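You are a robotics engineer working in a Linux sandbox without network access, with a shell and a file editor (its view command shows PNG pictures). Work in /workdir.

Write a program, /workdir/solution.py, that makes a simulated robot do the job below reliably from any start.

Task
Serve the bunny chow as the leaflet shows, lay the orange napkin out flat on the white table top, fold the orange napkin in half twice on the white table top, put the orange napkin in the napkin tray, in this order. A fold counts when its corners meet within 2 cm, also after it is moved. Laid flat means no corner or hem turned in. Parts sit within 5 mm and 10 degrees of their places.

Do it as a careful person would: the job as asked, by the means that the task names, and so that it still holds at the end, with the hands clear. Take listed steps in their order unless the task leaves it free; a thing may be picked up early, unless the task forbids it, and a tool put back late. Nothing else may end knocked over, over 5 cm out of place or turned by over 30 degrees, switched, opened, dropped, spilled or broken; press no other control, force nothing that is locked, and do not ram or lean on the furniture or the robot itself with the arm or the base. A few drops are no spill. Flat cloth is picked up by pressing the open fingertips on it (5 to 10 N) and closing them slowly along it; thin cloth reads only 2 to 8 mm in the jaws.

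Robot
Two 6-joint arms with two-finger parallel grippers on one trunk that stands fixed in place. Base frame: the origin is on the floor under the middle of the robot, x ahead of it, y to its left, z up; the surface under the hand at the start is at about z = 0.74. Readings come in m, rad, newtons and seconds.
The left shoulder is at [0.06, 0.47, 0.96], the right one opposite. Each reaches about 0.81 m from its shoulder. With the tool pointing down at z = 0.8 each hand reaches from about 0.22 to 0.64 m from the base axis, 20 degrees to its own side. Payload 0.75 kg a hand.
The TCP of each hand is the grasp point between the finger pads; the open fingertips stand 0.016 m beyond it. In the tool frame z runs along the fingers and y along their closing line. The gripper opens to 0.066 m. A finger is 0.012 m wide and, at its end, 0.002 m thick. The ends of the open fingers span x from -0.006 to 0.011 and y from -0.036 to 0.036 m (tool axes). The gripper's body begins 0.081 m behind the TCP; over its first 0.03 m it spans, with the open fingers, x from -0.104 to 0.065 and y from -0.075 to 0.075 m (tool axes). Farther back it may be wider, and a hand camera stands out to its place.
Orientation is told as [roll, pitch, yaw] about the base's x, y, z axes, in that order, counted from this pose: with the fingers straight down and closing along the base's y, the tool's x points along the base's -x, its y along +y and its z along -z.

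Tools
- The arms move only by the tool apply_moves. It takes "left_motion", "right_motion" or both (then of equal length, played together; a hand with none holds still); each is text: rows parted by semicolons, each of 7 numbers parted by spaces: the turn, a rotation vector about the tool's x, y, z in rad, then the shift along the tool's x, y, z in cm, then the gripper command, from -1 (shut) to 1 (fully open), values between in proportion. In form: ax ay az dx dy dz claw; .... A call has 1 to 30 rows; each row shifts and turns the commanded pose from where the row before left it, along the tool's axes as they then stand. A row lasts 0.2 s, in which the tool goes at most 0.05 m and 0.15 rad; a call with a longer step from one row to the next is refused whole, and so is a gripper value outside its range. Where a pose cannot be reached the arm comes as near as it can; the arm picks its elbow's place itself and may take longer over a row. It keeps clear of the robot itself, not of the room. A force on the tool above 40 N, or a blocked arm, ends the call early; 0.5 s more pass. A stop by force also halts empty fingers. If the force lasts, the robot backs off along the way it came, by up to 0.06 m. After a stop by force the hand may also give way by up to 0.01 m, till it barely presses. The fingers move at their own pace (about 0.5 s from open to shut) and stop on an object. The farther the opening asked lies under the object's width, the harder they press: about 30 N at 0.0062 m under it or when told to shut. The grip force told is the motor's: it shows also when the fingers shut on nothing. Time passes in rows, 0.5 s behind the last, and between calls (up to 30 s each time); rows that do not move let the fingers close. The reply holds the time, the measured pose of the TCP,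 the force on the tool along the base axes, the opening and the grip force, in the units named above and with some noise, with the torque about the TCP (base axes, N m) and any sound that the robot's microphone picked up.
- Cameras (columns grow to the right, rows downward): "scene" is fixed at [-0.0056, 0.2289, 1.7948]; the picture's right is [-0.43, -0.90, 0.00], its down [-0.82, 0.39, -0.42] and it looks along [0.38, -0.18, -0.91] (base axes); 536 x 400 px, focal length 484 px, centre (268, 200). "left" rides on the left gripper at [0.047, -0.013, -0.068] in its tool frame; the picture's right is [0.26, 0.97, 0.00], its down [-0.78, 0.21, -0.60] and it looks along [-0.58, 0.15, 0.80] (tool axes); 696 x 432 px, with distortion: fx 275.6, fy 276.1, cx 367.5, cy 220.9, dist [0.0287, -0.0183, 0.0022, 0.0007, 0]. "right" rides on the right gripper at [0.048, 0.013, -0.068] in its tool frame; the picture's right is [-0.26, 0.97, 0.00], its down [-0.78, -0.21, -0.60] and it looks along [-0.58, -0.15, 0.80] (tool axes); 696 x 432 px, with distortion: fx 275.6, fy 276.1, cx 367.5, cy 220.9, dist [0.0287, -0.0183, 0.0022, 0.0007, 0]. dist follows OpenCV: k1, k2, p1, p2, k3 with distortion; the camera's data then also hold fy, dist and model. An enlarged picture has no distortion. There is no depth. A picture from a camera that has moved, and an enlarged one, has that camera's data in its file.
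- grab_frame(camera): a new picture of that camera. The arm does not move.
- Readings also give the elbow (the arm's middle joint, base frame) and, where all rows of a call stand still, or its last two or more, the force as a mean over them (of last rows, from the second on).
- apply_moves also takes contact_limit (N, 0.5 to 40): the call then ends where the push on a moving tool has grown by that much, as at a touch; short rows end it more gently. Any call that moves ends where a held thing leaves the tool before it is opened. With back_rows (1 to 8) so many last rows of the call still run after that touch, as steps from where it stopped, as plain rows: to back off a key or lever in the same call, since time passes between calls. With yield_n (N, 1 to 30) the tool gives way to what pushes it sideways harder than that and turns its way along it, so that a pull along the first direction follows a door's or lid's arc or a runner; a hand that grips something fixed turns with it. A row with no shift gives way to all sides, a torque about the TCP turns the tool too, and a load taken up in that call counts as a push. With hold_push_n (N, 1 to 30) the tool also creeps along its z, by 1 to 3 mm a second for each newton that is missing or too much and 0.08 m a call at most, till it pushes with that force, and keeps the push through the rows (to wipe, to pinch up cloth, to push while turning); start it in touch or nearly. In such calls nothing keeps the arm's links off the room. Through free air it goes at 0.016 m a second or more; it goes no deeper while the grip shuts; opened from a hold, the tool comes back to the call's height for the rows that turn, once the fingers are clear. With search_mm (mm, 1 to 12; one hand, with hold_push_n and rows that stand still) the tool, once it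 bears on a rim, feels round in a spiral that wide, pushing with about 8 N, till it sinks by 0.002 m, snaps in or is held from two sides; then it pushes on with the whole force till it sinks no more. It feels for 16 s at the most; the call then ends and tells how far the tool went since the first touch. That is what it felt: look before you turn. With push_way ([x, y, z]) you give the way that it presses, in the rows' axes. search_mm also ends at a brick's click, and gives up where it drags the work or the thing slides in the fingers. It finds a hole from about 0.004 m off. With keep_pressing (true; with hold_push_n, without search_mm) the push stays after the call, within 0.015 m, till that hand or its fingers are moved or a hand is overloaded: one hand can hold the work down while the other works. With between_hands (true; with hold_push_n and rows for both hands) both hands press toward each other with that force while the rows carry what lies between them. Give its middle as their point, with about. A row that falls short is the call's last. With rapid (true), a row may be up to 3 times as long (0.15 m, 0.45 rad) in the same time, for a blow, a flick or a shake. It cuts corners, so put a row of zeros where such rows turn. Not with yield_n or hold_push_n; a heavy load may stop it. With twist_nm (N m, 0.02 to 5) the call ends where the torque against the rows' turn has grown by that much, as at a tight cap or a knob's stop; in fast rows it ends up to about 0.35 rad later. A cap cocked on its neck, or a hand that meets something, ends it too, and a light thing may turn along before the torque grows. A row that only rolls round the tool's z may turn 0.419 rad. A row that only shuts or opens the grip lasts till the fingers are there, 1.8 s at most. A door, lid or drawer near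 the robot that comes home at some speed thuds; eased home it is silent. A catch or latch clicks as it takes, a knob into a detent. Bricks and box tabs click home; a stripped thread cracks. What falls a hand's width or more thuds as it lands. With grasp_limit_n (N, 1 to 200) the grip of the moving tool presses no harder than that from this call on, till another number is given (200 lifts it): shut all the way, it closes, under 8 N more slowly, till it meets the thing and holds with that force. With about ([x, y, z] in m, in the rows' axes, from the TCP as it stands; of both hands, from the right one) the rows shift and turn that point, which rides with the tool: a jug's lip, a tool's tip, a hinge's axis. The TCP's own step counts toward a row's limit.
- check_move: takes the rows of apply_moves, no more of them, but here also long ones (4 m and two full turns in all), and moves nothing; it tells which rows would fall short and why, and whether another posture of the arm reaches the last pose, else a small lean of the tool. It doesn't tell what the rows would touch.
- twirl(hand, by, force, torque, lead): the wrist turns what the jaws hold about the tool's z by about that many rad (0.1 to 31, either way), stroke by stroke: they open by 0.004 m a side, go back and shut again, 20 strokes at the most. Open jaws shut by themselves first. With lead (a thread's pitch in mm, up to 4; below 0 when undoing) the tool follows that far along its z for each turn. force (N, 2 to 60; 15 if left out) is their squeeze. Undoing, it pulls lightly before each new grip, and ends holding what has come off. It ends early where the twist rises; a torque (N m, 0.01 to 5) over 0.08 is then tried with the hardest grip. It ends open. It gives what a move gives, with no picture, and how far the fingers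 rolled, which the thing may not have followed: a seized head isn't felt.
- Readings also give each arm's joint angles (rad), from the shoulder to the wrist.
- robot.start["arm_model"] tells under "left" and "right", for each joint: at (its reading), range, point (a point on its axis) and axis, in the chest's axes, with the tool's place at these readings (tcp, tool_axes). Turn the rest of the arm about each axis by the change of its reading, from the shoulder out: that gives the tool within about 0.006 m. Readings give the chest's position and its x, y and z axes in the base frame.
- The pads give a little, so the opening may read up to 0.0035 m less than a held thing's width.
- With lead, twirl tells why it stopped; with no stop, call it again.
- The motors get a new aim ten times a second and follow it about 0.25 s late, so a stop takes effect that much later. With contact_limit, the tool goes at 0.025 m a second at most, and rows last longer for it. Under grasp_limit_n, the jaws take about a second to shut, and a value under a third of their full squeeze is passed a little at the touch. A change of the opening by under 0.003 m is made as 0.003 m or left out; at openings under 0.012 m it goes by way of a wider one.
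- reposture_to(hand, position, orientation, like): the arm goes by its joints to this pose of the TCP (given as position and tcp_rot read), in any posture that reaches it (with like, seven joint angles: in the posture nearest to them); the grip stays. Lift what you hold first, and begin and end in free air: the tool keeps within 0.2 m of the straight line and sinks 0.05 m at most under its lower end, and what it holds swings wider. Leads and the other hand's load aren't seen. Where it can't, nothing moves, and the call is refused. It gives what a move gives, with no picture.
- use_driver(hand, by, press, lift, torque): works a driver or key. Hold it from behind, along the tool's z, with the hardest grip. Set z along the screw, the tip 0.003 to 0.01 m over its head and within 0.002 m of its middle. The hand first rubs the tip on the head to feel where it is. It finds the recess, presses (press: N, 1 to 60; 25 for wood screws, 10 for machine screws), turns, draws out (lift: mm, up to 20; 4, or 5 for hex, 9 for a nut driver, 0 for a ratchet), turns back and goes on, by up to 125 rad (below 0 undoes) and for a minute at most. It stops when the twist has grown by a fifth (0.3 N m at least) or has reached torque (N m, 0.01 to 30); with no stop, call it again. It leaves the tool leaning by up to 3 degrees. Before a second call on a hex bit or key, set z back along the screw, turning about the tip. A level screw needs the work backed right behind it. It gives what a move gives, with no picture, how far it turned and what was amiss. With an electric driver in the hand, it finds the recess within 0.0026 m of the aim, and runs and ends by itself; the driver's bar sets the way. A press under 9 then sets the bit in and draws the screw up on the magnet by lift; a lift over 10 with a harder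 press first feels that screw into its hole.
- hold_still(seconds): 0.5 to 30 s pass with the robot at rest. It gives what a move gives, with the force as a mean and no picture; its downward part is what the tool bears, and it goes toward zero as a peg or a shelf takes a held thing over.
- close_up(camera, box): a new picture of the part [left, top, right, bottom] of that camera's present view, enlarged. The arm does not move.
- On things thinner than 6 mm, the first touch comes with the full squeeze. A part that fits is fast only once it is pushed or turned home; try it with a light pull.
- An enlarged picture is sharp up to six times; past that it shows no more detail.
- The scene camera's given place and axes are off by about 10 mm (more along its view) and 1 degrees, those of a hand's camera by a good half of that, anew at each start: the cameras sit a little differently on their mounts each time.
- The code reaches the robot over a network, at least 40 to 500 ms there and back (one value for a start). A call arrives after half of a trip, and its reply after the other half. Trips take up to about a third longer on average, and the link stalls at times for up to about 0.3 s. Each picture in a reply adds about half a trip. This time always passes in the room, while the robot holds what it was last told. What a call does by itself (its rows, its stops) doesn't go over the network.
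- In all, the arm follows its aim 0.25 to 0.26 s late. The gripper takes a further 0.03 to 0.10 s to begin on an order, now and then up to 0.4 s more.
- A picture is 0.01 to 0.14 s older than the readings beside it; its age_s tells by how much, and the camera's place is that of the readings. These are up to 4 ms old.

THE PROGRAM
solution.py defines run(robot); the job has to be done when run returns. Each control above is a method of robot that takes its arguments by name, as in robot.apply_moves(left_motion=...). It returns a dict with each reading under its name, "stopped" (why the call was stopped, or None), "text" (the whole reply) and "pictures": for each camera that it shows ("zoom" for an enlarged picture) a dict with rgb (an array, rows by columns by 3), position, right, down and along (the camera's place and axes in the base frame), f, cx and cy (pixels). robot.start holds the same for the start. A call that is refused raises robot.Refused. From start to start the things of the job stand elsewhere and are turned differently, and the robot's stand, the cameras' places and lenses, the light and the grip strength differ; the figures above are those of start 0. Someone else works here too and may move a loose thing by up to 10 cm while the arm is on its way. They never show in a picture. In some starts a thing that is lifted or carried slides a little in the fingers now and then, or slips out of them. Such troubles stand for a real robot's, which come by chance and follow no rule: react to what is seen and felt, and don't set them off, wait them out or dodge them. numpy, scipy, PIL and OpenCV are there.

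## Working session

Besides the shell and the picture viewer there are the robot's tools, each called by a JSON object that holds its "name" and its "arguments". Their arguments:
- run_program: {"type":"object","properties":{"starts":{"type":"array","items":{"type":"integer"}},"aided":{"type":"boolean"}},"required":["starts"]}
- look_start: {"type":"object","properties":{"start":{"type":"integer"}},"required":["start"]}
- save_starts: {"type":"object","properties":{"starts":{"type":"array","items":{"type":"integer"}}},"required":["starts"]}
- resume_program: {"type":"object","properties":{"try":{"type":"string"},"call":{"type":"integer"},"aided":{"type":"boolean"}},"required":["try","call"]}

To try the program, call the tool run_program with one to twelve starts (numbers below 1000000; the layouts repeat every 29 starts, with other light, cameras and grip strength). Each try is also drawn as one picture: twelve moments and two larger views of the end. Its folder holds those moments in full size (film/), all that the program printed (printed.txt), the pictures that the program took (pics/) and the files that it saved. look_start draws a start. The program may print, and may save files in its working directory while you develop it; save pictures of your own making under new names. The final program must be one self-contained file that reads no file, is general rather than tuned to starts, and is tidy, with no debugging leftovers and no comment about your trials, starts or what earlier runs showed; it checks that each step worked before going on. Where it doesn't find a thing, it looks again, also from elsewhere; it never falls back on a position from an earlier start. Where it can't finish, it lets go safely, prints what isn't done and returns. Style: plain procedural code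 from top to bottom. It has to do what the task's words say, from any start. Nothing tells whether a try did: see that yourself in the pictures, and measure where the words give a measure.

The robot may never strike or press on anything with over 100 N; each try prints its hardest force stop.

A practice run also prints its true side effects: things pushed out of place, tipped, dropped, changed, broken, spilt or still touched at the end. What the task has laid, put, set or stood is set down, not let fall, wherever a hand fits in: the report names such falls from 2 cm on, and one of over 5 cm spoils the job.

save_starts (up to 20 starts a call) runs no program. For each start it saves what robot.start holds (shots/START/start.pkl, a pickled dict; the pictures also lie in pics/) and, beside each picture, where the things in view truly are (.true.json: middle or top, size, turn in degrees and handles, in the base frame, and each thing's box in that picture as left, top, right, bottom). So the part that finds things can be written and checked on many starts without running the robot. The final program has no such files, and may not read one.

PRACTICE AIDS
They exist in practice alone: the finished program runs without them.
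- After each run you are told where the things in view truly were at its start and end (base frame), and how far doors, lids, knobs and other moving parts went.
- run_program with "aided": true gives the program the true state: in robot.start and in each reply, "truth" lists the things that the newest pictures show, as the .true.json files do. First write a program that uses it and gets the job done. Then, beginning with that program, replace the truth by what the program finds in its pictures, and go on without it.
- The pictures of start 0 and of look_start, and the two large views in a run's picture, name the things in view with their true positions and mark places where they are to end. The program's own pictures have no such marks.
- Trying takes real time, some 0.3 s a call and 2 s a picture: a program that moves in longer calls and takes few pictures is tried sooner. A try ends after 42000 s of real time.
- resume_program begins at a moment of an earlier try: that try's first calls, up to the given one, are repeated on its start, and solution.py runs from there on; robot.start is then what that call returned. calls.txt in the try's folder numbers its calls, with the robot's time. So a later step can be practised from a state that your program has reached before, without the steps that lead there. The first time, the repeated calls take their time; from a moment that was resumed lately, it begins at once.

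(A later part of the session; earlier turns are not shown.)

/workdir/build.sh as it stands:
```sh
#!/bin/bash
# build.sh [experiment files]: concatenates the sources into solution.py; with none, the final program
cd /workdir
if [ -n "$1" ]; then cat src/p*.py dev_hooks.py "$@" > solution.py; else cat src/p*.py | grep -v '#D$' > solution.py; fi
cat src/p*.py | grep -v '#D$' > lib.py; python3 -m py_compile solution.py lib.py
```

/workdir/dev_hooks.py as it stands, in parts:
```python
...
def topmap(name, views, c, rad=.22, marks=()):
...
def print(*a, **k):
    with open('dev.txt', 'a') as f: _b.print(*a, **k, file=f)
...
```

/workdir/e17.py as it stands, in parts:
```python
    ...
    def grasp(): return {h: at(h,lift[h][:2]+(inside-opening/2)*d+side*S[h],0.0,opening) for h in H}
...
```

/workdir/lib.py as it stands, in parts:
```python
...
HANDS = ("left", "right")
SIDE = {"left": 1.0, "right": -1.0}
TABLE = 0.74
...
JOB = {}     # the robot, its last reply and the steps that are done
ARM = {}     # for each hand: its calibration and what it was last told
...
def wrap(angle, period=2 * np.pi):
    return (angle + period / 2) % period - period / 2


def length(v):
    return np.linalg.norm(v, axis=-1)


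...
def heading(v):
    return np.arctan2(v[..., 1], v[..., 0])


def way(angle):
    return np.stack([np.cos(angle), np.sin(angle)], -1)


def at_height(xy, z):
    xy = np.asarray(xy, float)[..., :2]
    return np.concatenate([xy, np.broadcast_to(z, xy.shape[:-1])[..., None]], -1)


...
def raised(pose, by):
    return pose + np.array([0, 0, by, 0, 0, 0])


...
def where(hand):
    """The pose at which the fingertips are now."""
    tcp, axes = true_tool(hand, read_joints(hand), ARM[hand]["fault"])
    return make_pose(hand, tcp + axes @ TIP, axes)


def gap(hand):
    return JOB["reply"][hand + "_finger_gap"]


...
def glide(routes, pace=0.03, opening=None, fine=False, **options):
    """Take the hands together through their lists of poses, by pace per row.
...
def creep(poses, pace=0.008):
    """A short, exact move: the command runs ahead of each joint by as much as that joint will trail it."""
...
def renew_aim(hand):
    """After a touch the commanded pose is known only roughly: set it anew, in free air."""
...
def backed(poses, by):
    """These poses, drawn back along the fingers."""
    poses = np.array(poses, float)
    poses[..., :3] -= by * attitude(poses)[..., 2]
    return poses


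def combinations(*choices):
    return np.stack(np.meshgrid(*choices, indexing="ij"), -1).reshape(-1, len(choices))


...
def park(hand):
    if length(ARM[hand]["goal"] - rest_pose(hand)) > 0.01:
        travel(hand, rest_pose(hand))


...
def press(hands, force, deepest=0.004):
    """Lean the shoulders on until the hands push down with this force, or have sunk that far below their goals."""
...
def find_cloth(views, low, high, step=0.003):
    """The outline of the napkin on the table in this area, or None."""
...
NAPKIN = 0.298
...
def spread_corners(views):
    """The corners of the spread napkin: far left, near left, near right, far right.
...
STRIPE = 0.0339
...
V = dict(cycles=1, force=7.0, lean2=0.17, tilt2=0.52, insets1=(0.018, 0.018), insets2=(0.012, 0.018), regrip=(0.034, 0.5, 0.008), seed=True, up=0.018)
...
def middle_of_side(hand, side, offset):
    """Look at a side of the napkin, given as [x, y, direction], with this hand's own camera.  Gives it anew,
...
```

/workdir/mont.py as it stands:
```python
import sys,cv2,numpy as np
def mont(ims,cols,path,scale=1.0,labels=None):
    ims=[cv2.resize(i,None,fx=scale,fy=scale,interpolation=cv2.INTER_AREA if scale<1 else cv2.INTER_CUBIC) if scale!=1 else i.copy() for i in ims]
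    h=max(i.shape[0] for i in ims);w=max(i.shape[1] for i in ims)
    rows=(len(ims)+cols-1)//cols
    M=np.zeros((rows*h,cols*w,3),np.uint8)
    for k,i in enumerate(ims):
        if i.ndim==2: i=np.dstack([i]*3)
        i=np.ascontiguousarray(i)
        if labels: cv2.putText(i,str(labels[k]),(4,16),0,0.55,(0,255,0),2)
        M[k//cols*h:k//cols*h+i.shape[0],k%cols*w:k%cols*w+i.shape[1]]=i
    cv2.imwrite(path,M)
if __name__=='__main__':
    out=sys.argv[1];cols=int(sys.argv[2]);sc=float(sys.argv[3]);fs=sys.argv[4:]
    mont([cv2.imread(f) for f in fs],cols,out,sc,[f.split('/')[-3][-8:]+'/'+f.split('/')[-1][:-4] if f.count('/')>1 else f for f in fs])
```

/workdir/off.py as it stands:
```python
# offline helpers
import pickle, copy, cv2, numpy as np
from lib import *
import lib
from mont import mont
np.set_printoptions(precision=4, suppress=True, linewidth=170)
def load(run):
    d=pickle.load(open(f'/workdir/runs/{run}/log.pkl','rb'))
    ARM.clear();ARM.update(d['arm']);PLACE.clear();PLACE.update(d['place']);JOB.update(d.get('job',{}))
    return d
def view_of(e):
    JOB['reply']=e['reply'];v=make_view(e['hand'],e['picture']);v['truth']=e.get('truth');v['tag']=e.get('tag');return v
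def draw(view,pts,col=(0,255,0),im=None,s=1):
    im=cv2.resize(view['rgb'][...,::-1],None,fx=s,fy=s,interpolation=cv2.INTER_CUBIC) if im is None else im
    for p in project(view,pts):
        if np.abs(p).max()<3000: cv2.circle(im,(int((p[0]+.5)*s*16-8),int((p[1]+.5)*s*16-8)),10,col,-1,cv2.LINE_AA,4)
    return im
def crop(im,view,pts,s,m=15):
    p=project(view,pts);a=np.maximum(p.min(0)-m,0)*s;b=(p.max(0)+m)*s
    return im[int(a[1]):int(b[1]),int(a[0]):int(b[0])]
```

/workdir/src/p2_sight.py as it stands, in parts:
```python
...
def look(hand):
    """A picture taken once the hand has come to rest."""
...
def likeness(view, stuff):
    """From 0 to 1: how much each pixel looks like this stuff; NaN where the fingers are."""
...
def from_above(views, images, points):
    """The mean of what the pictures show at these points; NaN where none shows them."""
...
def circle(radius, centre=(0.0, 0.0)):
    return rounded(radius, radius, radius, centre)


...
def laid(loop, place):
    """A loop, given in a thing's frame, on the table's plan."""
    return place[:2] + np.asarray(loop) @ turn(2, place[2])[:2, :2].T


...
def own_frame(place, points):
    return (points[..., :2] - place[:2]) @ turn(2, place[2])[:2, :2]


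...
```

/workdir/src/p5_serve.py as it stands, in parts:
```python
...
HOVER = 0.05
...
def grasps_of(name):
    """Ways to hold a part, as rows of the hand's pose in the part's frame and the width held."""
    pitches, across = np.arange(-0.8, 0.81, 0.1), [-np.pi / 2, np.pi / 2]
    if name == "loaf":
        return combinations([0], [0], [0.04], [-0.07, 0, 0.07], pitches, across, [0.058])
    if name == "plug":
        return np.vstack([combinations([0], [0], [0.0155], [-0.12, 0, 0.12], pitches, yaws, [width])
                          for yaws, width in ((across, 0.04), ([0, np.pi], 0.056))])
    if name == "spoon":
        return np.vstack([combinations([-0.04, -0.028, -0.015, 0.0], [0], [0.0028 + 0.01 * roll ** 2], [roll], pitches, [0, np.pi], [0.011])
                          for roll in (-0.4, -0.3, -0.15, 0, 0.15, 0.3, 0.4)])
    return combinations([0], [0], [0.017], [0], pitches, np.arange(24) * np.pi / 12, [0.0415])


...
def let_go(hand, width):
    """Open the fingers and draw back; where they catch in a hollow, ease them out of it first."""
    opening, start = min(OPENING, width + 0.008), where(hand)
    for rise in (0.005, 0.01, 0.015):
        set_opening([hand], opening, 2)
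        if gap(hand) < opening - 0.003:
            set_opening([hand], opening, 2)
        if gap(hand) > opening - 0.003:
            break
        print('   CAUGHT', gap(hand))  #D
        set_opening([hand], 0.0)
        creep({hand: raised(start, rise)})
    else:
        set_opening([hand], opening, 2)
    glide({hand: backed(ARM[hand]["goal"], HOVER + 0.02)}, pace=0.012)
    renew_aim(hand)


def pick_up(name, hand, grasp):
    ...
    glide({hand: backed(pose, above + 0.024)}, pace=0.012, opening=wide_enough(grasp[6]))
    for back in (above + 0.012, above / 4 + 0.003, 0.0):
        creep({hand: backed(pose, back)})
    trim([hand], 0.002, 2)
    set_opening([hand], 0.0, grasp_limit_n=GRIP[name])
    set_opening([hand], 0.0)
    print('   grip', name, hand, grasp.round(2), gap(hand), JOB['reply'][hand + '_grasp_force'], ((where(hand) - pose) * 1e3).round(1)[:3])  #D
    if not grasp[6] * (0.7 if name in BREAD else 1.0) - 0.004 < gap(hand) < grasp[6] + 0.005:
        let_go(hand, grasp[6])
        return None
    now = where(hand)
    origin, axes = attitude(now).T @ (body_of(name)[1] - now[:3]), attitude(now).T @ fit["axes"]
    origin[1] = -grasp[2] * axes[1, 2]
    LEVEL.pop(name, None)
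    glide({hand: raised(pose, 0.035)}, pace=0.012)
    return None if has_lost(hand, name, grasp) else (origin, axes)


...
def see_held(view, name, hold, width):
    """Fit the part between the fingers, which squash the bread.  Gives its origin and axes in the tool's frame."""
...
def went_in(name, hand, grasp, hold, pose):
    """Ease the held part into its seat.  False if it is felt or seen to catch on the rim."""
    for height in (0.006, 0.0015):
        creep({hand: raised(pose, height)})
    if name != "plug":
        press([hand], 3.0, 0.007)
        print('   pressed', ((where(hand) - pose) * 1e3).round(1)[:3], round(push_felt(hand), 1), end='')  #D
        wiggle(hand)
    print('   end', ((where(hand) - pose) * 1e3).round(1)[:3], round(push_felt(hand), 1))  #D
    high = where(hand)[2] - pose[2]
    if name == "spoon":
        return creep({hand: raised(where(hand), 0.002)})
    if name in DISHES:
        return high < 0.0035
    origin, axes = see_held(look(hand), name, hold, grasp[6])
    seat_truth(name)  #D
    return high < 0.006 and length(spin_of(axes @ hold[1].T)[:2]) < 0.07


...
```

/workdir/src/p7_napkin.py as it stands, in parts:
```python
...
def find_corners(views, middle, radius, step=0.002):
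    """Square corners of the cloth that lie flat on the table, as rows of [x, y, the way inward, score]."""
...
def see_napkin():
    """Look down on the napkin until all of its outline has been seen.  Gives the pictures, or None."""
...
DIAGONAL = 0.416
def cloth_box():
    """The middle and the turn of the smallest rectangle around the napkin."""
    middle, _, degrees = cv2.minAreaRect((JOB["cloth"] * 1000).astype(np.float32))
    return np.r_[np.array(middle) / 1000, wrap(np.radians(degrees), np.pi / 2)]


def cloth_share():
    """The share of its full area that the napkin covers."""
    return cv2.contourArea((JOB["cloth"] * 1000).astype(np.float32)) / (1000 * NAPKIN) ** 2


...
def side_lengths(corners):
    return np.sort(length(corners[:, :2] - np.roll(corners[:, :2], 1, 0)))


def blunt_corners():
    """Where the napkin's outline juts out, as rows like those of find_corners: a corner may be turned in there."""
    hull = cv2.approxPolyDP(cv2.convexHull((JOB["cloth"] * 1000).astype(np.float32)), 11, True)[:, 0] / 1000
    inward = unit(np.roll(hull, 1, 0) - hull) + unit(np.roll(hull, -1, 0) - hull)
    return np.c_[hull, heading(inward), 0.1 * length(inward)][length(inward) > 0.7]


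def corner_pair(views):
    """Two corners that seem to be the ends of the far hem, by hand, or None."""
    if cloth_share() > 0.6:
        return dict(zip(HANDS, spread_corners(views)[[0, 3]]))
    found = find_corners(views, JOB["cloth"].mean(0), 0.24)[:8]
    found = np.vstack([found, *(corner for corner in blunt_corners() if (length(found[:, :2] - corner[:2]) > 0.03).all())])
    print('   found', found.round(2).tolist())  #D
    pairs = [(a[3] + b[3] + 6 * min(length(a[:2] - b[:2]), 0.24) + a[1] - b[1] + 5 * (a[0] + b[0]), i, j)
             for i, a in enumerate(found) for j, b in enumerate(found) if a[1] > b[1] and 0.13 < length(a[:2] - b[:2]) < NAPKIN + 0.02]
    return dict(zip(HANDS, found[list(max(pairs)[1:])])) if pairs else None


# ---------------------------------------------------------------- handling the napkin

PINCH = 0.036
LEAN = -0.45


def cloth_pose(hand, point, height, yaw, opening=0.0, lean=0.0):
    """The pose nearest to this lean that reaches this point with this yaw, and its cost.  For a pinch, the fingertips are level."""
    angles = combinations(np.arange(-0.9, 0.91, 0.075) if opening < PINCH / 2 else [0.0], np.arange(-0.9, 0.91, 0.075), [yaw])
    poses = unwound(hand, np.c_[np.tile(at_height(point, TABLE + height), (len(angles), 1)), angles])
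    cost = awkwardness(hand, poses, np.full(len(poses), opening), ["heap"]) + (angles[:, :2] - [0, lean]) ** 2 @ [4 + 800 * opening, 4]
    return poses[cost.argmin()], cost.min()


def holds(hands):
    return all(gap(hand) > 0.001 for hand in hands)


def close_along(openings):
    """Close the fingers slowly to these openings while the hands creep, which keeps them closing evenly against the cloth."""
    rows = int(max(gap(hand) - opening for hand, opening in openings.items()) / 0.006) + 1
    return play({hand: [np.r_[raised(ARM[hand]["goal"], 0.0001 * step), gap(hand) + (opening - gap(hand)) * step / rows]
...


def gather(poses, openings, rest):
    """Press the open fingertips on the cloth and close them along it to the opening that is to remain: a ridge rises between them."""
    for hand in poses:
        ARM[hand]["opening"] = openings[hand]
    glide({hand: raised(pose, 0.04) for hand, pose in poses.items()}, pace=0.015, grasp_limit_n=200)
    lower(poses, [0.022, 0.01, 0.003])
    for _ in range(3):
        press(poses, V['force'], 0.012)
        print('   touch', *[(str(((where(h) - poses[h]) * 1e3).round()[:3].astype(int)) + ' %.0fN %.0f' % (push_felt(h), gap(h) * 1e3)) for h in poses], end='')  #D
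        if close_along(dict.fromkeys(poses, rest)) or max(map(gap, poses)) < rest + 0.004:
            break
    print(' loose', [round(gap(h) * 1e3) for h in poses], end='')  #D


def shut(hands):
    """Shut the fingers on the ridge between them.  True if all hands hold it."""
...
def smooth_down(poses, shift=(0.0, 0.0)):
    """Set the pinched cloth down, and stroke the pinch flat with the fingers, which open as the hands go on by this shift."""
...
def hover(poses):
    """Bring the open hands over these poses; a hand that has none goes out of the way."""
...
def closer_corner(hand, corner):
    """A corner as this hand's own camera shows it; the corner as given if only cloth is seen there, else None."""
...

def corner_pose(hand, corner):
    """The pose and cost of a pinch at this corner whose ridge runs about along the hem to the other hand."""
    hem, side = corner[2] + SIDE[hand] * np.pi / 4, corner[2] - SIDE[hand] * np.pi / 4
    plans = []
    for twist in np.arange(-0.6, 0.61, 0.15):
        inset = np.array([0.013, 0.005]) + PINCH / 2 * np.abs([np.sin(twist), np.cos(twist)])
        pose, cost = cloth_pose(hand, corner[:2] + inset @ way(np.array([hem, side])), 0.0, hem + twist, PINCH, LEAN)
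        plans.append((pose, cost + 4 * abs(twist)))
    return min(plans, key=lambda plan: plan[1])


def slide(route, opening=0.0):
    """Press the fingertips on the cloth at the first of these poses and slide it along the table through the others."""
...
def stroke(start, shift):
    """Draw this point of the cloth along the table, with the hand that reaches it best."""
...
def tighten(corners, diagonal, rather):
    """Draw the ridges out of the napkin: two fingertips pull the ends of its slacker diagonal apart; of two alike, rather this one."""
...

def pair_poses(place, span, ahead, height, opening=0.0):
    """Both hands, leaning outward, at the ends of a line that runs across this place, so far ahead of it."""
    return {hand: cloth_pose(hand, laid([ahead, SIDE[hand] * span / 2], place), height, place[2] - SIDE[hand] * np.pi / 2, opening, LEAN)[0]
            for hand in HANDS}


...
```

View /workdir/v/a.png

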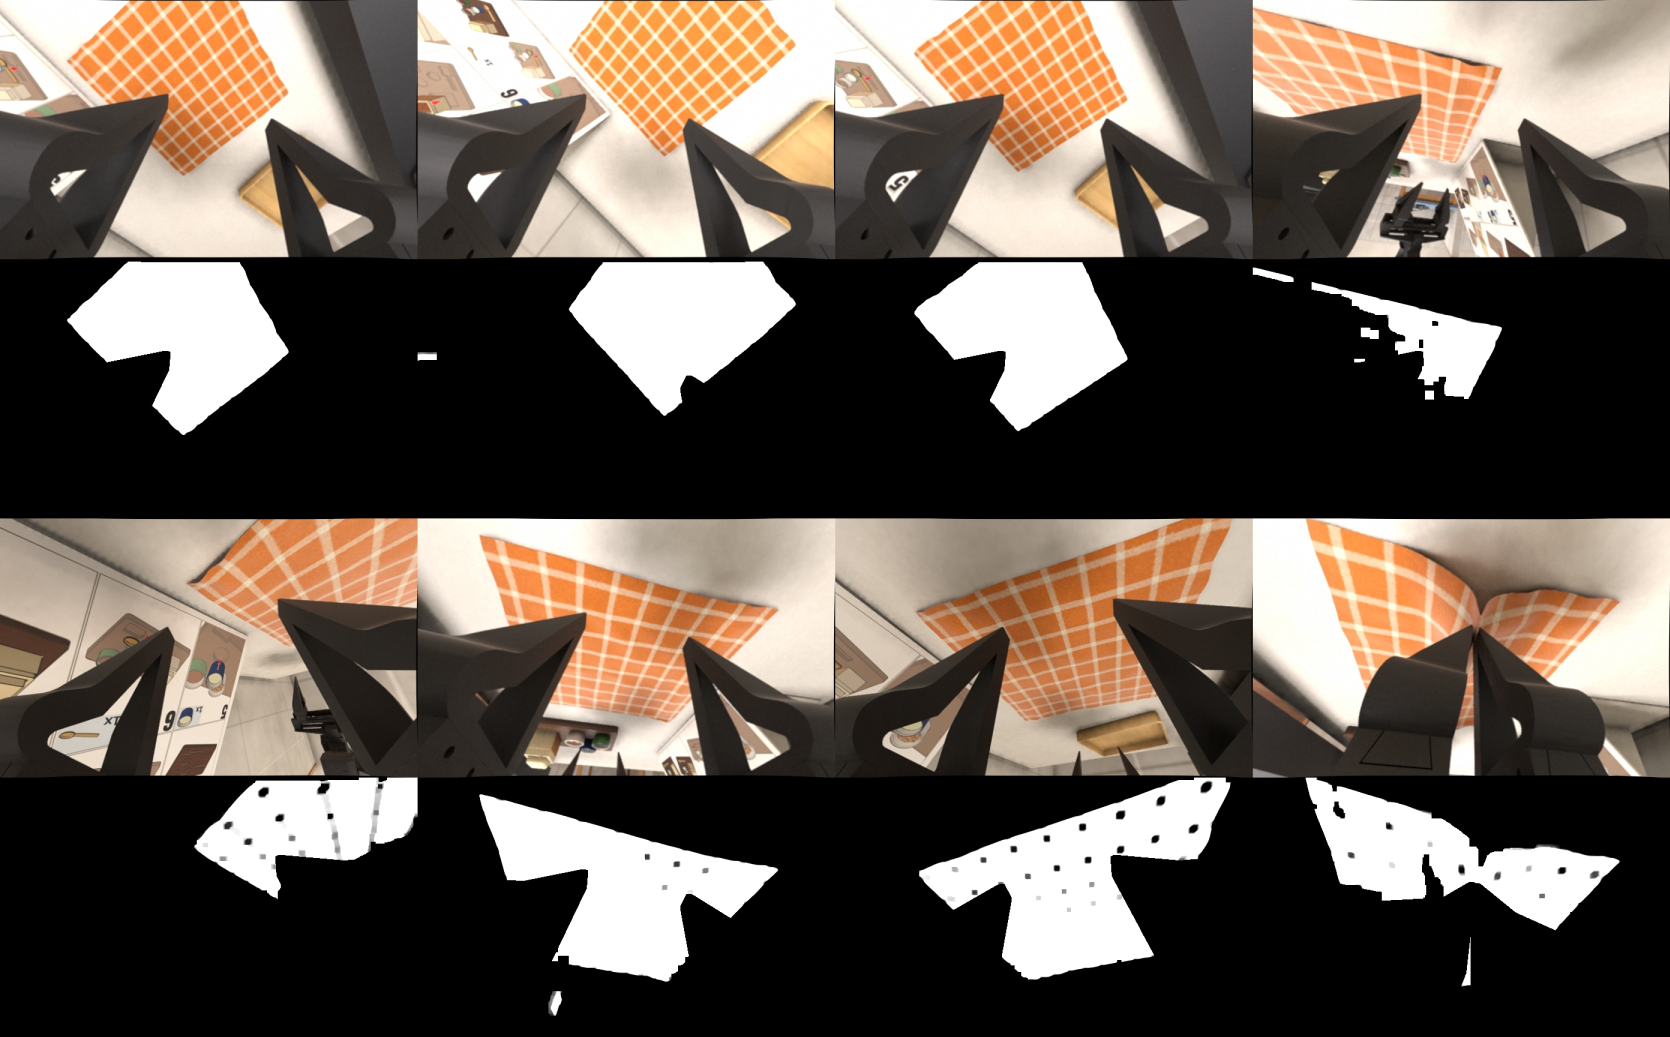

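```bash
cd /workdir && sed -i 's/orange = (red > np.where(glaring, 0.2, 0.33)) \& (yellow > np.where(glaring, 0.45, 0.2)) \& (light > -1.9)/orange = (red > np.where(glaring, 0.25, 0.33)) \& (yellow > 0.2) \& (light > -1.9)/' src/p2_sight.py && ./build.sh && cat > t58.py <<'E'
from off import *
import sys,re
def nap(e): return [t for k,t in e['truth'].items() if 'orange napkin' in k and 'own_corners' in t][0]
ims=[]
for s in (54,55,56,57,58,60,62,63,64,65):
    d=load('174_start%d'%s);L=d['log'];JOB['offsets']=d['job']['offsets']
    cks=[int(l.split('call')[1].split()[0]) for l in open('runs/174_start%d/dev.txt'%s) if 'checkpoint turned' in l]
    for c in cks[:3]:
        es=[e for e in L if e['call']>c and e['hand']=='right'][:1]
        for e in es:
            v=view_of(e);C=np.array(nap(e)['own_corners'])
            lib.look=lambda h:v
            far=C[:,0]>C[:,0].mean()
            n=C[~far][np.argsort(C[~far,2])];f=C[far][np.argsort(C[far,2])]
            side=np.r_[C[:,:2].mean(0),heading(f.mean(0)-n.mean(0))]
            # pair by adjacency
            idx=np.arange(4);nn=idx[~far];pairs=[(i,[j for j in idx[far] if (i-j)%2][0]) for i in nn]
            pairs.sort(key=lambda p:C[list(p),2].sum())
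            tl,tu=[own_frame(side,C[list(p)]) for p in pairs]
            m=middle_of_side('right',side,JOB['offsets'][1])
            along,outward=np.arange(0.11,0.18,0.0005),np.arange(0.006,0.03,0.002)
            base=np.r_[m[:3]]
            pts=at_height(laid(combinations(np.r_[-along,along],outward),base),TABLE+0.002).reshape(2*len(along),-1,3)
            like=from_above([v],[likeness(v,'cloth')],pts).reshape(2,len(along),-1)
            ends=along[0]+0.0005*np.nanmean(like,2).sum(1)
            print(s,c,'U seen %.1f true %.1f | L-U true %.1f | ends'%(own_frame(side,m)[0]*1e3,tu[:,0].mean()*1e3,(tl[:,0].mean()-tu[:,0].mean())*1e3),(ends*1e3).round(1),'outline-U %.1f'%((ends[1]-ends[0])/2*1e3),'true U',(tu[:,0]*1e3).round(),'L',(tl[:,0]*1e3).round(),'y',((tl-tu)[:,1]*1e3).round(),'taken %.0f'%(m[3]*1e3))
    del d,L
E
python3 t58.py 2>&1 | grep -v Warn
```

```text
  ends=along[0]+0.0005*np.nanmean(like,2).sum(1)
54 452 U seen -5.0 true -3.4 | L-U true 6.9 | ends [149.8   nan] outline-U nan true U [-149.  142.] L [-144.  151.] y [-3. -1.] taken 0
54 526 U seen 0.0 true 2.2 | L-U true -4.5 | ends [146.5   nan] outline-U nan true U [-142.  147.] L [-139.  135.] y [ -4. -14.] taken 0
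54 607 U seen -1.0 true 0.5 | L-U true -1.0 | ends [149.  nan] outline-U nan true U [-146.  147.] L [-143.  142.] y [ -9. -15.] taken 2
55 394 U seen 7.0 true 2.6 | L-U true -5.2 | ends [153.3   nan] outline-U nan true U [-143.  148.] L [-149.  144.] y [-2. -3.] taken 0
55 438 U seen 4.0 true 1.3 | L-U true -2.7 | ends [150.2   nan] outline-U nan true U [-143.  146.] L [-149.  146.] y [ 0. -5.] taken 4
55 482 U seen 2.0 true -1.0 | L-U true 2.0 | ends [146.3   nan] outline-U nan true U [-143.  141.] L [-147.  149.] y [ 2. -3.] taken 4
56 558 U seen 5.0 true 2.2 | L-U true -4.5 | ends [151.5   nan] outline-U nan true U [-146.  150.] L [-150.  145.] y [-1.  1.] taken 0
56 603 U seen 6.0 true 3.5 | L-U true -6.9 | ends [154.1   nan] outline-U nan true U [-140.  147.] L [-151.  145.] y [ 6. -2.] taken 6
56 677 U seen 3.0 true -1.6 | L-U true 3.2 | ends [150.9   nan] outline-U nan true U [-149.  146.] L [-137.  141.] y [-9. -4.] taken 0
57 428 U seen 2.0 true 0.8 | L-U true -1.6 | ends [150.5   nan] outline-U nan true U [-147.  148.] L [-150.  148.] y [-1. -1.] taken 0
57 532 U seen 3.0 true 0.1 | L-U true -0.2 | ends [149.5   nan] outline-U nan true U [-147.  147.] L [-148.  148.] y [-4. -3.] taken 2
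57 600 U seen 6.0 true 2.0 | L-U true -4.1 | ends [151.  nan] outline-U nan true U [-146.  150.] L [-148.  143.] y [-3. -5.] taken 0
58 391 U seen 3.0 true 0.0 | L-U true -0.1 | ends [150.5   nan] outline-U nan true U [-148.  148.] L [-147.  147.] y [-6.  4.] taken 0
58 473 U seen 6.0 true 5.3 | L-U true -10.6 | ends [153.1   nan] outline-U nan true U [-141.  152.] L [-150.  140.] y [-5. -9.] taken 4
58 537 U seen 4.0 true 3.2 | L-U true -6.3 | ends [147.  nan] outline-U nan true U [-140.  146.] L [-145.  138.] y [-1. -5.] taken 8
60 365 U seen 0.0 true -1.0 | L-U true 2.0 | ends [149.  nan] outline-U nan true U [-148.  146.] L [-147.  149.] y [-1.  1.] taken 0
60 436 U seen 2.0 true -2.3 | L-U true 4.5 | ends [147.  nan] outline-U nan true U [-143.  138.] L [-136.  140.] y [-6.  0.] taken 4
60 498 U seen -1.0 true -2.3 | L-U true 4.6 | ends [142.9   nan] outline-U nan true U [-145.  140.] L [-141.  146.] y [-1.  3.] taken 4
62 391 U seen 1.0 true -0.5 | L-U true 1.0 | ends [147.6   nan] outline-U nan true U [-147.  146.] L [-147.  148.] y [-2.  2.] taken 0
62 440 U seen 2.0 true 0.0 | L-U true -0.0 | ends [145.8   nan] outline-U nan true U [-140.  141.] L [-146.  146.] y [1. 1.] taken 8
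62 518 U seen 3.0 true 0.5 | L-U true -1.0 | ends [145.5   nan] outline-U nan true U [-142.  143.] L [-145.  144.] y [-2. -1.] taken 6
63 365 U seen 6.0 true 0.1 | L-U true -0.3 | ends [151.6   nan] outline-U nan true U [-144.  144.] L [-148.  148.] y [4. 3.] taken 0
63 438 U seen 5.0 true -2.6 | L-U true 5.2 | ends [150.2   nan] outline-U nan true U [-144.  139.] L [-135.  140.] y [-7. -5.] taken 2
63 501 U seen 6.0 true -1.0 | L-U true 1.9 | ends [154.5   nan] outline-U nan true U [-146.  144.] L [-143.  145.] y [-4. -5.] taken 2
64 488 U seen 6.0 true -2.2 | L-U true 4.4 | ends [152.4   nan] outline-U nan true U [-145.  141.] L [-146.  151.] y [ 0. -4.] taken 0
64 549 U seen 9.0 true 1.2 | L-U true -2.4 | ends [154.5   nan] outline-U nan true U [-141.  144.] L [-150.  147.] y [ 5. -8.] taken 2
64 616 U seen 12.0 true 4.7 | L-U true -9.4 | ends [161.5   nan] outline-U nan true U [-131.  141.] L [-151.  141.] y [12. -9.] taken 8
65 441 U seen 0.0 true 1.6 | L-U true -3.1 | ends [150.4   nan] outline-U nan true U [-143.  146.] L [-148.  145.] y [-3. -1.] taken 0
65 504 U seen -2.0 true 0.5 | L-U true -1.1 | ends [148.5   nan] outline-U nan true U [-143.  144.] L [-144.  143.] y [-8. -1.] taken 2
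65 579 U seen -2.0 true 0.7 | L-U true -1.4 | ends [147.5   nan] outline-U nan true U [-143.  144.] L [-145.  143.] y [-6. -1.] taken 4
```

```bash
cd /workdir && cat > t59.py <<'E'
from off import *
import sys,re
def nap(e): return [t for k,t in e['truth'].items() if 'orange napkin' in k and 'own_corners' in t][0]
def mid(views,hand,side,offset):
    along, inward = np.arange(-0.095, 0.0955, 0.001), np.arange(-0.025, 0.065, 0.001)
    points = at_height(laid(combinations(along, -SIDE[hand] * inward), side), TABLE + 0.002).reshape(len(along), -1, 3)
    like, flanks = from_above(views, [likeness(view, "cloth") for view in views], points), np.abs(np.abs(along) - 0.03) < 0.012
    hem = inward[0] + 0.001 * (1 - np.nanmean(like[flanks], 0)).sum()
    paleness = np.where(like > 0.5, from_above(views, [-view["hue"][..., 1] for view in views], points), np.nan)[:, (inward > hem + 0.006) & (inward < hem + 0.036)]
    paleness = ndimage.gaussian_filter1d(np.nan_to_num(paleness - np.nanmean(paleness)).mean(1), 2.0)
    guesses = combinations(np.arange(-0.02, 0.0205, 0.0005), np.arange(0.0, 0.032, 0.002))
    stripes = guesses[:, :1] - offset + STRIPE * np.arange(-2, 3) - guesses[:, 1:] / 2 * np.sign(np.arange(-2, 3))
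    scores = np.interp(stripes, along, paleness) @ [0.5, 1, 0.7, 1, 0.5] - 10 * np.abs(guesses[:, 0])
    return guesses[scores.argmax()]
ims=[]
for s in (54,55,56,57,58,60,62,63,64,65):
    d=load('174_start%d'%s);L=d['log'];JOB['offsets']=d['job']['offsets']
    cks=[int(l.split('call')[1].split()[0]) for l in open('runs/174_start%d/dev.txt'%s) if 'checkpoint turned' in l]
    for c in cks[:3]:
        es=[e for e in L if c-9<e['call']<=c and e['hand']=='left' and e['picture']['position'][2]>1.0]
        vs=[view_of(e) for e in es];C=np.array(nap(es[-1])['own_corners'])
        m=C[:,:2].mean(0);JOB['cloth']=find_cloth(vs,m-.3,m+.3,.002);Q=spread_corners(vs)
        far=C[:,0]>C[:,0].mean()
        idx=np.arange(4);pairs=[(i,[j for j in idx[far] if (i-j)%2][0]) for i in idx[~far]]
        pairs.sort(key=lambda p:C[list(p),2].sum())
        near,fr=Q[2,:2],Q[3,:2];side=np.r_[(near+fr)/2,heading(fr-near)]
        tl,tu=[own_frame(side,C[list(p)]) for p in pairs]
        a,t=mid(vs,'right',side,JOB['offsets'][1])
        near,fr=Q[1,:2],Q[0,:2];s2=np.r_[(near+fr)/2,heading(fr-near)]
        a2,t2=mid(vs,'left',s2,JOB['offsets'][1])
        print(s,c,len(vs),'lag %.1f taken %.0f (left %.1f %.0f) true %.1f'%(a*1e3,t*1e3,a2*1e3,t2*1e3,(tu[:,0].mean()-tl[:,0].mean())*500),'len %.0f'%(length(Q[2,:2]-Q[3,:2])*1e3),'true U',(tu[:,0]*1e3).round(),'L',(tl[:,0]*1e3).round())
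    del d,L
E
python3 t59.py 2>&1 | grep -v Warn
```

```text
54 452 2 lag -3.5 taken 0 (left 0.0 2) true -3.5 len 298 true U [-145.  144.] L [-140.  153.]
54 526 2 lag 0.0 taken 4 (left 1.5 4) true 1.8 len 294 true U [-142.  145.] L [-139.  135.]
54 607 3 lag 3.5 taken 2 (left -0.5 0) true 0.3 len 286 true U [-141.  152.] L [-138.  147.]
55 394 2 lag 4.5 taken 2 (left 0.5 2) true 2.5 len 300 true U [-144.  146.] L [-150.  142.]
55 438 2 lag 3.5 taken 4 (left 2.5 6) true 1.2 len 298 true U [-144.  144.] L [-150.  145.]
55 482 2 lag 0.0 taken 6 (left -1.5 6) true -1.0 len 300 true U [-147.  137.] L [-151.  145.]
56 558 3 lag 3.5 taken 0 (left 0.5 2) true 2.2 len 301 true U [-147.  149.] L [-151.  144.]
56 603 3 lag 7.0 taken 6 (left 1.5 6) true 3.5 len 300 true U [-139.  148.] L [-151.  145.]
56 677 3 lag 2.5 taken 2 (left 0.0 2) true -1.6 len 296 true U [-149.  146.] L [-137.  141.]
57 428 3 lag 0.0 taken 0 (left 0.0 2) true 0.8 len 299 true U [-148.  147.] L [-151.  147.]
57 532 3 lag 1.0 taken 4 (left 1.5 2) true 0.1 len 297 true U [-147.  146.] L [-149.  147.]
57 600 3 lag 1.5 taken 0 (left 0.5 6) true 2.1 len 300 true U [-149.  147.] L [-151.  140.]
58 391 2 lag 2.0 taken 0 (left 1.5 2) true 0.0 len 297 true U [-148.  148.] L [-147.  147.]
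58 473 2 lag 12.5 taken 4 (left -0.5 2) true 5.3 len 284 true U [-134.  160.] L [-143.  147.]
58 537 2 lag 3.0 taken 8 (left 1.5 6) true 3.2 len 291 true U [-139.  146.] L [-144.  138.]
60 365 2 lag -0.5 taken 0 (left 1.0 2) true -1.0 len 298 true U [-149.  144.] L [-148.  147.]
60 436 3 lag 4.5 taken 0 (left 1.5 4) true -2.3 len 286 true U [-144.  137.] L [-137.  139.]
60 498 2 lag -3.5 taken 6 (left 0.5 8) true -2.3 len 291 true U [-149.  137.] L [-145.  142.]
62 391 3 lag 1.0 taken 2 (left -2.0 0) true -0.5 len 296 true U [-148.  145.] L [-148.  147.]
62 440 3 lag 1.5 taken 8 (left 0.0 4) true 0.0 len 292 true U [-141.  140.] L [-147.  146.]
62 518 2 lag 2.5 taken 6 (left 0.5 4) true 0.5 len 290 true U [-143.  142.] L [-146.  143.]
63 365 3 lag 3.5 taken 0 (left 0.5 0) true 0.1 len 299 true U [-147.  142.] L [-150.  145.]
63 438 2 lag 3.5 taken 4 (left 1.5 4) true -2.6 len 288 true U [-145.  138.] L [-136.  139.]
63 501 3 lag 1.5 taken 2 (left 2.0 6) true -1.0 len 295 true U [-150.  140.] L [-147.  141.]
64 488 3 lag 1.5 taken 0 (left -1.0 0) true -2.2 len 297 true U [-151.  135.] L [-152.  144.]
64 549 3 lag 6.5 taken 4 (left 1.0 10) true 1.2 len 309 true U [-145.  140.] L [-154.  143.]
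64 616 3 lag 11.5 taken 10 (left 1.5 8) true 4.7 len 306 true U [-136.  136.] L [-155.  137.]
65 441 2 lag 13.5 taken 0 (left 1.5 0) true 1.6 len 165 true U [-197.   92.] L [-203.   91.]
65 504 2 lag 14.0 taken 2 (left 0.0 2) true 0.5 len 185 true U [-193.   95.] L [-194.   94.]
65 579 3 lag -17.0 taken 6 (left 0.0 8) true 0.7 len 185 true U [-191.   96.] L [-193.   95.]
```

```bash
cd /workdir && for s in 54 55 56 57 58 59 60 61 62 63 64 65; do echo -n "$s "; grep -A6 "^END" runs/174_start$s/dev.txt | grep TRUE | awk '{printf "%s ", $0}' | sed 's/   TRUE//g; s/tilt/t/g; s/\[0.7[0-9]*, 0.[0-9]*\]//g; s/  */ /g'; echo; done; sed -n 1,22p runs/174_start55/dev.txt | cut -c1-200
```

```text
54  loaf [ 1. -1.1] yaw 0 t 0 plug [ 3. -2.1] yaw 1 t 0 [0.8, 0.824] chutney [-0.9 0.3] yaw 0 t 0 carrot [-0.9 0.2] yaw 0 t 0 raita [0.1 0.8] yaw 0 t 0 spoon [ 2.3 -0.3] yaw 1 t 0 
55  loaf [ 1.6 -0.6] yaw 0 t 0 plug [ 3.7 -1.4] yaw 0 t 0 [0.8, 0.824] chutney [-0.6 0.6] yaw 0 t 0 carrot [ 0. -0.2] yaw 0 t 0 raita [0.8 0.4] yaw 0 t 0 spoon [-1.6 0.2] yaw 0 t 0 
56  loaf [-1.1 -1.5] yaw 0 t 0 plug [-1.1 -0.5] yaw 1 t 0 [0.8, 0.824] chutney [-0.3 -0.6] yaw 0 t 0 carrot [-0.5 -0.1] yaw 0 t 0 raita [-0.6 0. ] yaw 0 t 0 spoon [ 1.3 -0.3] yaw 0 t 0 
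57  loaf [ 1.5 -0.4] yaw 0 t 0 plug [2.6 0.5] yaw 1 t 0 [0.8, 0.824] chutney [-0.3 0.2] yaw 0 t 0 carrot [-0.9 -1. ] yaw 0 t 0 raita [0.9 0.5] yaw 0 t 0 spoon [ 0.6 -1.3] yaw 0 t 0 
58  loaf [1.6 0.5] yaw 0 t 0 plug [3.6 0.7] yaw 0 t 0 [0.8, 0.824] chutney [0.2 0.2] yaw 0 t 0 carrot [ 0.9 -0.4] yaw 0 t 0 raita [0.6 0.6] yaw 0 t 0 spoon [ 2.5 -0.9] yaw -1 t 0 
59  loaf [-1.3 -0.8] yaw 0 t 0 plug [-0.5 1.3] yaw -1 t 0 [0.8, 0.824] chutney [-0.7 -0.9] yaw 0 t 0 carrot [-0.1 -0.5] yaw 0 t 0 raita [-0.3 -0.5] yaw 0 t 0 spoon [-0.4 -2.2] yaw -2 t 0 
60  loaf [-1. 1.1] yaw 0 t 0 plug [-2. 2.2] yaw 0 t 0 [0.8, 0.824] chutney [-0.1 -0.3] yaw 0 t 0 carrot [-0.1 0.8] yaw 0 t 0 raita [-1.1 -0.7] yaw 0 t 0 spoon [-0.6 1.3] yaw 0 t 0 
61  loaf [ 2. -1.2] yaw 0 t 0 plug [3.9 0.9] yaw 0 t 0 [0.8, 0.824] chutney [ 0.3 -0.3] yaw 0 t 0 carrot [ 0.3 -0.5] yaw 0 t 0 raita [ 1.2 -0.4] yaw 0 t 0 spoon [2.2 1.4] yaw 1 t 0 
62  loaf [ 1. -1.2] yaw 0 t 0 plug [ 3. -2.1] yaw 0 t 0 [0.8, 0.824] chutney [-0.7 -0.3] yaw 0 t 0 carrot [-0.7 -0.6] yaw 0 t 0 raita [-0.8 -0.5] yaw 0 t 0 spoon [0.3 0.4] yaw 1 t 0 
63  loaf [ 0.9 -0.8] yaw 0 t 0 plug [-0.1 -1.8] yaw 1 t 0 [0.8, 0.824] chutney [-0.2 -0.6] yaw 0 t 0 carrot [-0.3 -0.4] yaw 0 t 0 raita [ 0.9 -0.6] yaw 0 t 0 spoon [ 0.3 -1.4] yaw -2 t 0 
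64  loaf [-1. 2.4] yaw 0 t 0 plug [-0.9 3.4] yaw 1 t 0 [0.8, 0.824] chutney [-1.3 0.2] yaw 0 t 0 carrot [-1.3 0.5] yaw 0 t 0 raita [-1.1 0.8] yaw 0 t 0 spoon [-0.5 0.9] yaw 0 t 0 
65  loaf [ 1.8 -1.7] yaw 0 t 0 plug [ 3.8 -1.9] yaw 0 t 0 [0.8, 0.824] chutney [-0.3 0.1] yaw 0 t 0 carrot [-0.4 -0.5] yaw 0 t 0 raita [0.9 0.6] yaw 0 t 0 spoon [-0.5 1.9] yaw 3 t 0 
   grip loaf right [ 0.    0.    0.04  0.   -0.    1.57  0.06] 0.0498 6.1 [-1.7 -0.3 -3.6]
   held loaf 137 0.87 [ 1.5 -0.3 -1.1] [ 0.3  1.2 -0.2]
   aim [  1.1   0.3  -1.    5.3 -20.7  -7.7] (97, 0.88)
   EST-TRUE held [ 0.7 -1.6 -0.4] base [ 1.4 -2. ] yaw -6
   pressed [-0.7 -0.9 -0.3] 2.4   end [-2.8 -3.4 -3.8] 0.1
   held loaf 133 0.86 [-0.8 -0.3 -3.6] [ 0.1 -1.2  0.1]
   TRUE loaf [ 3.7 -0.3] yaw -1 tilt 0 [0.749, 0.809]
   seen [ 1.1 -1.5] yaw 0.1 high -0.8 tilt 0.4 share 0.99 0.0
   TRUE loaf [ 1.8 -1.5] yaw 0 tilt 0 [0.749, 0.809]
   grip plug right [ 0.    0.    0.02  0.   -0.    1.57  0.04] 0.0344 5.9 [-2.4 -1.2 -0.7]
   held plug 66 0.77 [ 2.  -0.3 -1.2] [0.3 3.3 0.2]
   aim [  1.2  -0.4  -1.    4.8 -57.    6. ] (34, 0.97)
   EST-TRUE held [ 0.4 -1.8 -0.3] base [ 1.1 -2.4] yaw -6
   end [-0.   0.1  1.8] 6.4
   held plug 65 0.76 [-0.3  0.1  0.6] [ 0.1 -1.3 -0.2]
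   TRUE plug [ 1.8 -1.5] yaw 0 tilt 2 [0.8, 0.827]
   seen [ 2.3 -1.4] yaw -0.1 high 0.0 tilt 0.1 share 0.58 0.0
   TRUE plug [ 4.  -3.3] yaw 0 tilt 0 [0.8, 0.824]
   grip chutney right [0.   0.   0.02 0.   0.4  4.45 0.04] 0.042 18.8 [0.5 1.5 0.6]
   held chutney 126 0.86 [ 1.7 -0.5 -0.5] [0.7 0.8 0.3]
   aim [ -0.9  -0.6  -1.1  13.9 -13.3   7.8] (152, 0.96)
   EST-TRUE held [ 0.3 -3.1 -0.5] base [ 0.7 -3.6] yaw 159
```

```bash
cd /workdir && python3 - <<'E'
def sub(p,a,b,n=1):
    s=open(p).read();assert s.count(a)>=1,(p,a);open(p,'w').write(s.replace(a,b) if n==0 else s.replace(a,b,n))
p='src/p5_serve.py'
sub(p,'''    glide({hand: backed(ARM[hand]["goal"], HOVER + 0.02)}, pace=0.012)
    renew_aim(hand)
''','''    clear = backed(where(hand), 0.02)
    creep({hand: clear})
    glide({hand: backed(clear, HOVER)}, pace=0.012, fine=True)
    renew_aim(hand)
''')
sub(p,'''    origin, axes = see_held(look(hand), name, hold, grasp[6])
    seat_truth''','''    if name == "loaf":
        creep({hand: raised(pose, high + 0.001)})
    origin, axes = see_held(look(hand), name, hold, grasp[6])
    seat_truth''')
sub(p,'''    let_go(hand, grasp[6])
    return True


def put_aside''','''    let_go(hand, grasp[6] + 0.012 * (name == "plug"))
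    return True


def put_aside''')

p='src/p7_napkin.py'
s=open(p).read()
a=s.index('def corner_pair(views):');b=s.index('# ---------------------------------------------------------------- handling the napkin')
s=s[:a]+'''def heap_corners(views):
    """The true corners that show on the crumpled napkin, and the blunt ones between them."""
    found = find_corners(views, JOB["cloth"].mean(0), 0.24)[:8]
    return np.vstack([found, *(corner for corner in blunt_corners() if (length(found[:, :2] - corner[:2]) > 0.03).all())])


def choose_corners(views, lifts):
    """The corners to lift the napkin by, for each hand, and whether they end its far (1) or near (-1) hem.
    The more lifts were in vain, the more is left to chance, and now and then one hand shakes the napkin out."""
    spread = cloth_share() > 0.6
    found = spread_corners(views) if spread else heap_corners(views)
    merit = found[:, 3] + found[:, 0] * (0.4 if spread else 5 / (1 + lifts ** 2)) + JOB["dice"].normal(0, 0.05 * min(lifts, 5), len(found))
    print('   found', found.round(2).tolist())  #D
    pairs = [(merit[i] + merit[j] + 6 * min(length(a - b), 0.24) + a[1] - b[1], i, j) for i, a in enumerate(found[:, :2])
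             for j, b in enumerate(found[:, :2]) if 0.13 < length(a - b) < NAPKIN + 0.02 and a[1] - b[1] > 0.3 * length(a - b)]
    if not pairs or (lifts % 4 == 3 and not spread):
        corner = found[merit.argmax()]
        return {"left" if corner[1] > JOB["spot"][1] - 0.05 else "right": corner}, 1
    left, right = found[list(max(pairs)[1:])]
    aside = own_frame(np.r_[left[:2], heading(right[:2] - left[:2])], JOB["cloth"].mean(0))[1]
    return {"left": left, "right": right}, 1 if aside < 0 else -1


'''+s[b:]
s=s.replace('''def corner_pose(hand, corner):
    """The pose and cost of a pinch at this corner whose ridge runs about along the hem to the other hand."""
    hem, side = corner[2] + SIDE[hand] * np.pi / 4, corner[2] - SIDE[hand] * np.pi / 4
''','''def corner_pose(hand, corner, facing):
    """The pose and cost of a pinch at this corner whose ridge runs about along the hem to the other hand."""
    hem, side = corner[2] + np.array([1, -1]) * facing * SIDE[hand] * np.pi / 4
''')
a=s.index('def pair_poses(place');
s=s[:a]+'''def poses_over_spot(hands, ahead, aside, height, opening=0.0):
    """These hands, leaning outward, so far ahead of the middle of the napkin's place and each so far to its own side."""
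    return {hand: cloth_pose(hand, JOB["spot"] + [ahead, SIDE[hand] * aside], height, -SIDE[hand] * np.pi / 2, opening, LEAN)[0] for hand in hands}


def hands_span():
    return length(where("left")[:2] - where("right")[:2])


def hang_taut(ahead, height):
    """Lift the napkin and part the hands until the hem between them holds them back.  Gives the span at which it is just taut."""
    start = min(0.22, hands_span())
    glide(poses_over_spot(HANDS, ahead, start / 2, height), pace=0.02)
    for span in np.arange(start + 0.008, 0.33, 0.008):
        if not holds(HANDS):
            break
        creep(poses_over_spot(HANDS, ahead, span / 2, height))
        if span - hands_span() > 0.0035:
            break
    return hands_span() - 0.004


def hang_and_lay(hands, facing):
    """Let the napkin hang free from the corners in hand and draw it down onto its place:
    by two corners along a side, by one along the diagonal."""
    span = hang_taut(HANGING[0][0] * facing, HANGING[0][1]) if len(hands) == 2 else None
    print('   span', span, [gap(h) for h in HANDS]); nap()  #D
    hands = [hand for hand in hands if holds([hand])]
    for hand in HANDS:
        if hand not in hands:
            park(hand)
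    if not hands:
        JOB["cloth"] = None
        return
    steps = HANGING[:, [0, 0, 1]] * [facing, 1, 1.0 if len(hands) == 2 else 1.3]
    if len(hands) == 2:
        steps[:, 1] = span / 2
    route = [poses_over_spot(hands, *step) for step in steps]
    glide({hand: [poses[hand] for poses in route[:-1]] for hand in hands}, pace=0.02)
    glide(route[-1], pace=0.01)
    nap()  #D
    smooth_down(poses_over_spot(hands, *steps[-1, :2], 0.0, PINCH / 3), (0.023 * facing, 0.0))
    JOB["cloth"] = JOB["spot"] + circle(0.1)


def take_corners(corners, facing):
    """Pinch these corners, each with its hand, and lift them a little.  True if all are still held."""
    hover({hand: corner_pose(hand, corner, facing)[0] for hand, corner in corners.items()})
    seen = {hand: closer_corner(hand, corner) for hand, corner in corners.items()}
    if any(corner is None for corner in seen.values()):
        return False
    poses = {hand: corner_pose(hand, corner, facing)[0] for hand, corner in seen.items()}
    print('   take', poses)  #D
    gather(poses, dict.fromkeys(poses, PINCH), dict.fromkeys(poses, 0.013))
    if shut(poses):
        glide({hand: raised(where(hand), 0.09) for hand in poses}, pace=0.015)
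        print('   tested', [gap(h) for h in poses])  #D
        if holds(poses):
            return True
    smooth_down(poses)
    return False


def lay_flat():
    """Spread the napkin on its place.  Gives the pictures in which it is seen to lie flat there, or None."""
    pulls = lifts = 0
    while lifts < 16:
        views = see_napkin()
        if views is None:
            return None
        corners, share = spread_corners(views), cloth_share()
        slack = max(DIAGONAL - length(corners[:2, :2] - corners[2:, :2]).min(), 0.293 - side_lengths(corners)[0])
        nap('LAY share %.3f slack %.0f %s' % (share, slack * 1e3, corners[:, 3].round(2))); topmap('lay', views, cloth_box()[:2], marks=corners[:, :2])  #D
        if share > 0.75 and pulls < 5 and is_astray(0.0):
            pulls += 1
            shift_napkin(0.0, 0.0)
        elif corners[:, 3].min() > 0 and share > 0.935 - 0.007 * pulls and slack < 0.01 + 0.002 * pulls:
            return views
        elif share > 0.75 + 0.04 * min(pulls, 3) and pulls < 5:
            pulls += 1
            tighten(corners, DIAGONAL, pulls % 2)
        else:
            (corners, facing), pulls, lifts = choose_corners(views, lifts), 0, lifts + 1
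            print('   pair', facing, {h: c.round(3) for h, c in corners.items()})  #D
            cost, hand = max((corner_pose(hand, corner, facing)[1], hand) for hand, corner in corners.items())
            if cost > 3:
                start = corners[hand][:2] + 0.02 * way(corners[hand][2])
                stroke(start, np.clip(JOB["spot"] + [0.05 * facing, SIDE[hand] * 0.12] - start, -0.08, 0.08))
            elif take_corners(corners, facing):
                hang_and_lay(list(corners), facing)
    return None
'''
s=s.replace('''LEAN = -0.45
''','''LEAN = -0.45
# The way of a hand that lets the napkin hang and draws it down: how far ahead of the napkin's place it is, and its height.
HANGING = np.array([(-0.11, 0.31), (-0.163, 0.29), (-0.078, 0.188), (0.022, 0.104), (0.128, 0.05), (0.122, 0.02)])
''')
s=s.replace('''def gather(poses, openings, rest):
    """Press the open fingertips on the cloth and close them along it to the opening that is to remain: a ridge rises between them."""''','''def gather(poses, openings, rests):
    """Press the open fingertips on the cloth and close them along it to the openings that are to remain: a ridge rises between them."""''')
s=s.replace('''        if close_along(dict.fromkeys(poses, rest)) or max(map(gap, poses)) < rest + 0.004:''','''        if close_along(rests) or all(gap(hand) < rest + 0.004 for hand, rest in rests.items()):''')
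s=s.replace('''        press(poses, V['force'], 0.012)''','''        press(poses, 7.0, 0.012)''')
s=s.replace('''def poses_over_spot(''','''def work_place(yaw):
    """Where the napkin is to lie for both hands to reach it, turned so."""
    return np.r_[JOB["spot"][0], min(JOB["spot"][1], 0.0) if yaw else JOB["spot"][1], yaw]


def is_astray(yaw):
    """True if the napkin lies too far from its place, or too much askew."""
    off = cloth_box() - work_place(yaw)
    return length(off[:2]) > 0.045 or abs(wrap(off[2], np.pi / 2)) > 0.2


def shift_napkin(yaw, new_yaw):
    """Slide the napkin to its place and turn it from about one yaw to another, with a fingertip of each hand."""
    places = np.linspace(cloth_box() + [0.0, 0.0, yaw], work_place(new_yaw), 7 if new_yaw != yaw else 4)
    slide([{hand: cloth_pose(hand, laid([0.0, SIDE[hand] * 0.12], place), 0.0, place[2] + np.pi / 2)[0] for hand in HANDS} for place in places])
    JOB["cloth"] = places[-1, :2] + circle(0.1)


def poses_over_spot(''')
open(p,'w').write(s)
E
grep -n "turn_strip\|lay_flat()\|smooth_strip()\|gather(" src/*.py
```

```text
src/p7_napkin.py:142:def gather(poses, openings, rests):
src/p7_napkin.py:331:    gather(poses, dict.fromkeys(poses, PINCH), dict.fromkeys(poses, 0.013))
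src/p7_napkin.py:341:def lay_flat():
src/p8_fold.py:97:    gather(grips, spans, 0.014)
src/p8_fold.py:121:        gather({"right": hem}, {"right": OPENING}, OPENING - 0.009)
src/p8_fold.py:175:def smooth_strip():
src/p8_fold.py:189:def turn_strip():
src/p9_run.py:30:        corners = lay_flat()
src/p9_run.py:42:    turn_strip()
src/p9_run.py:44:        corners = smooth_strip()
```

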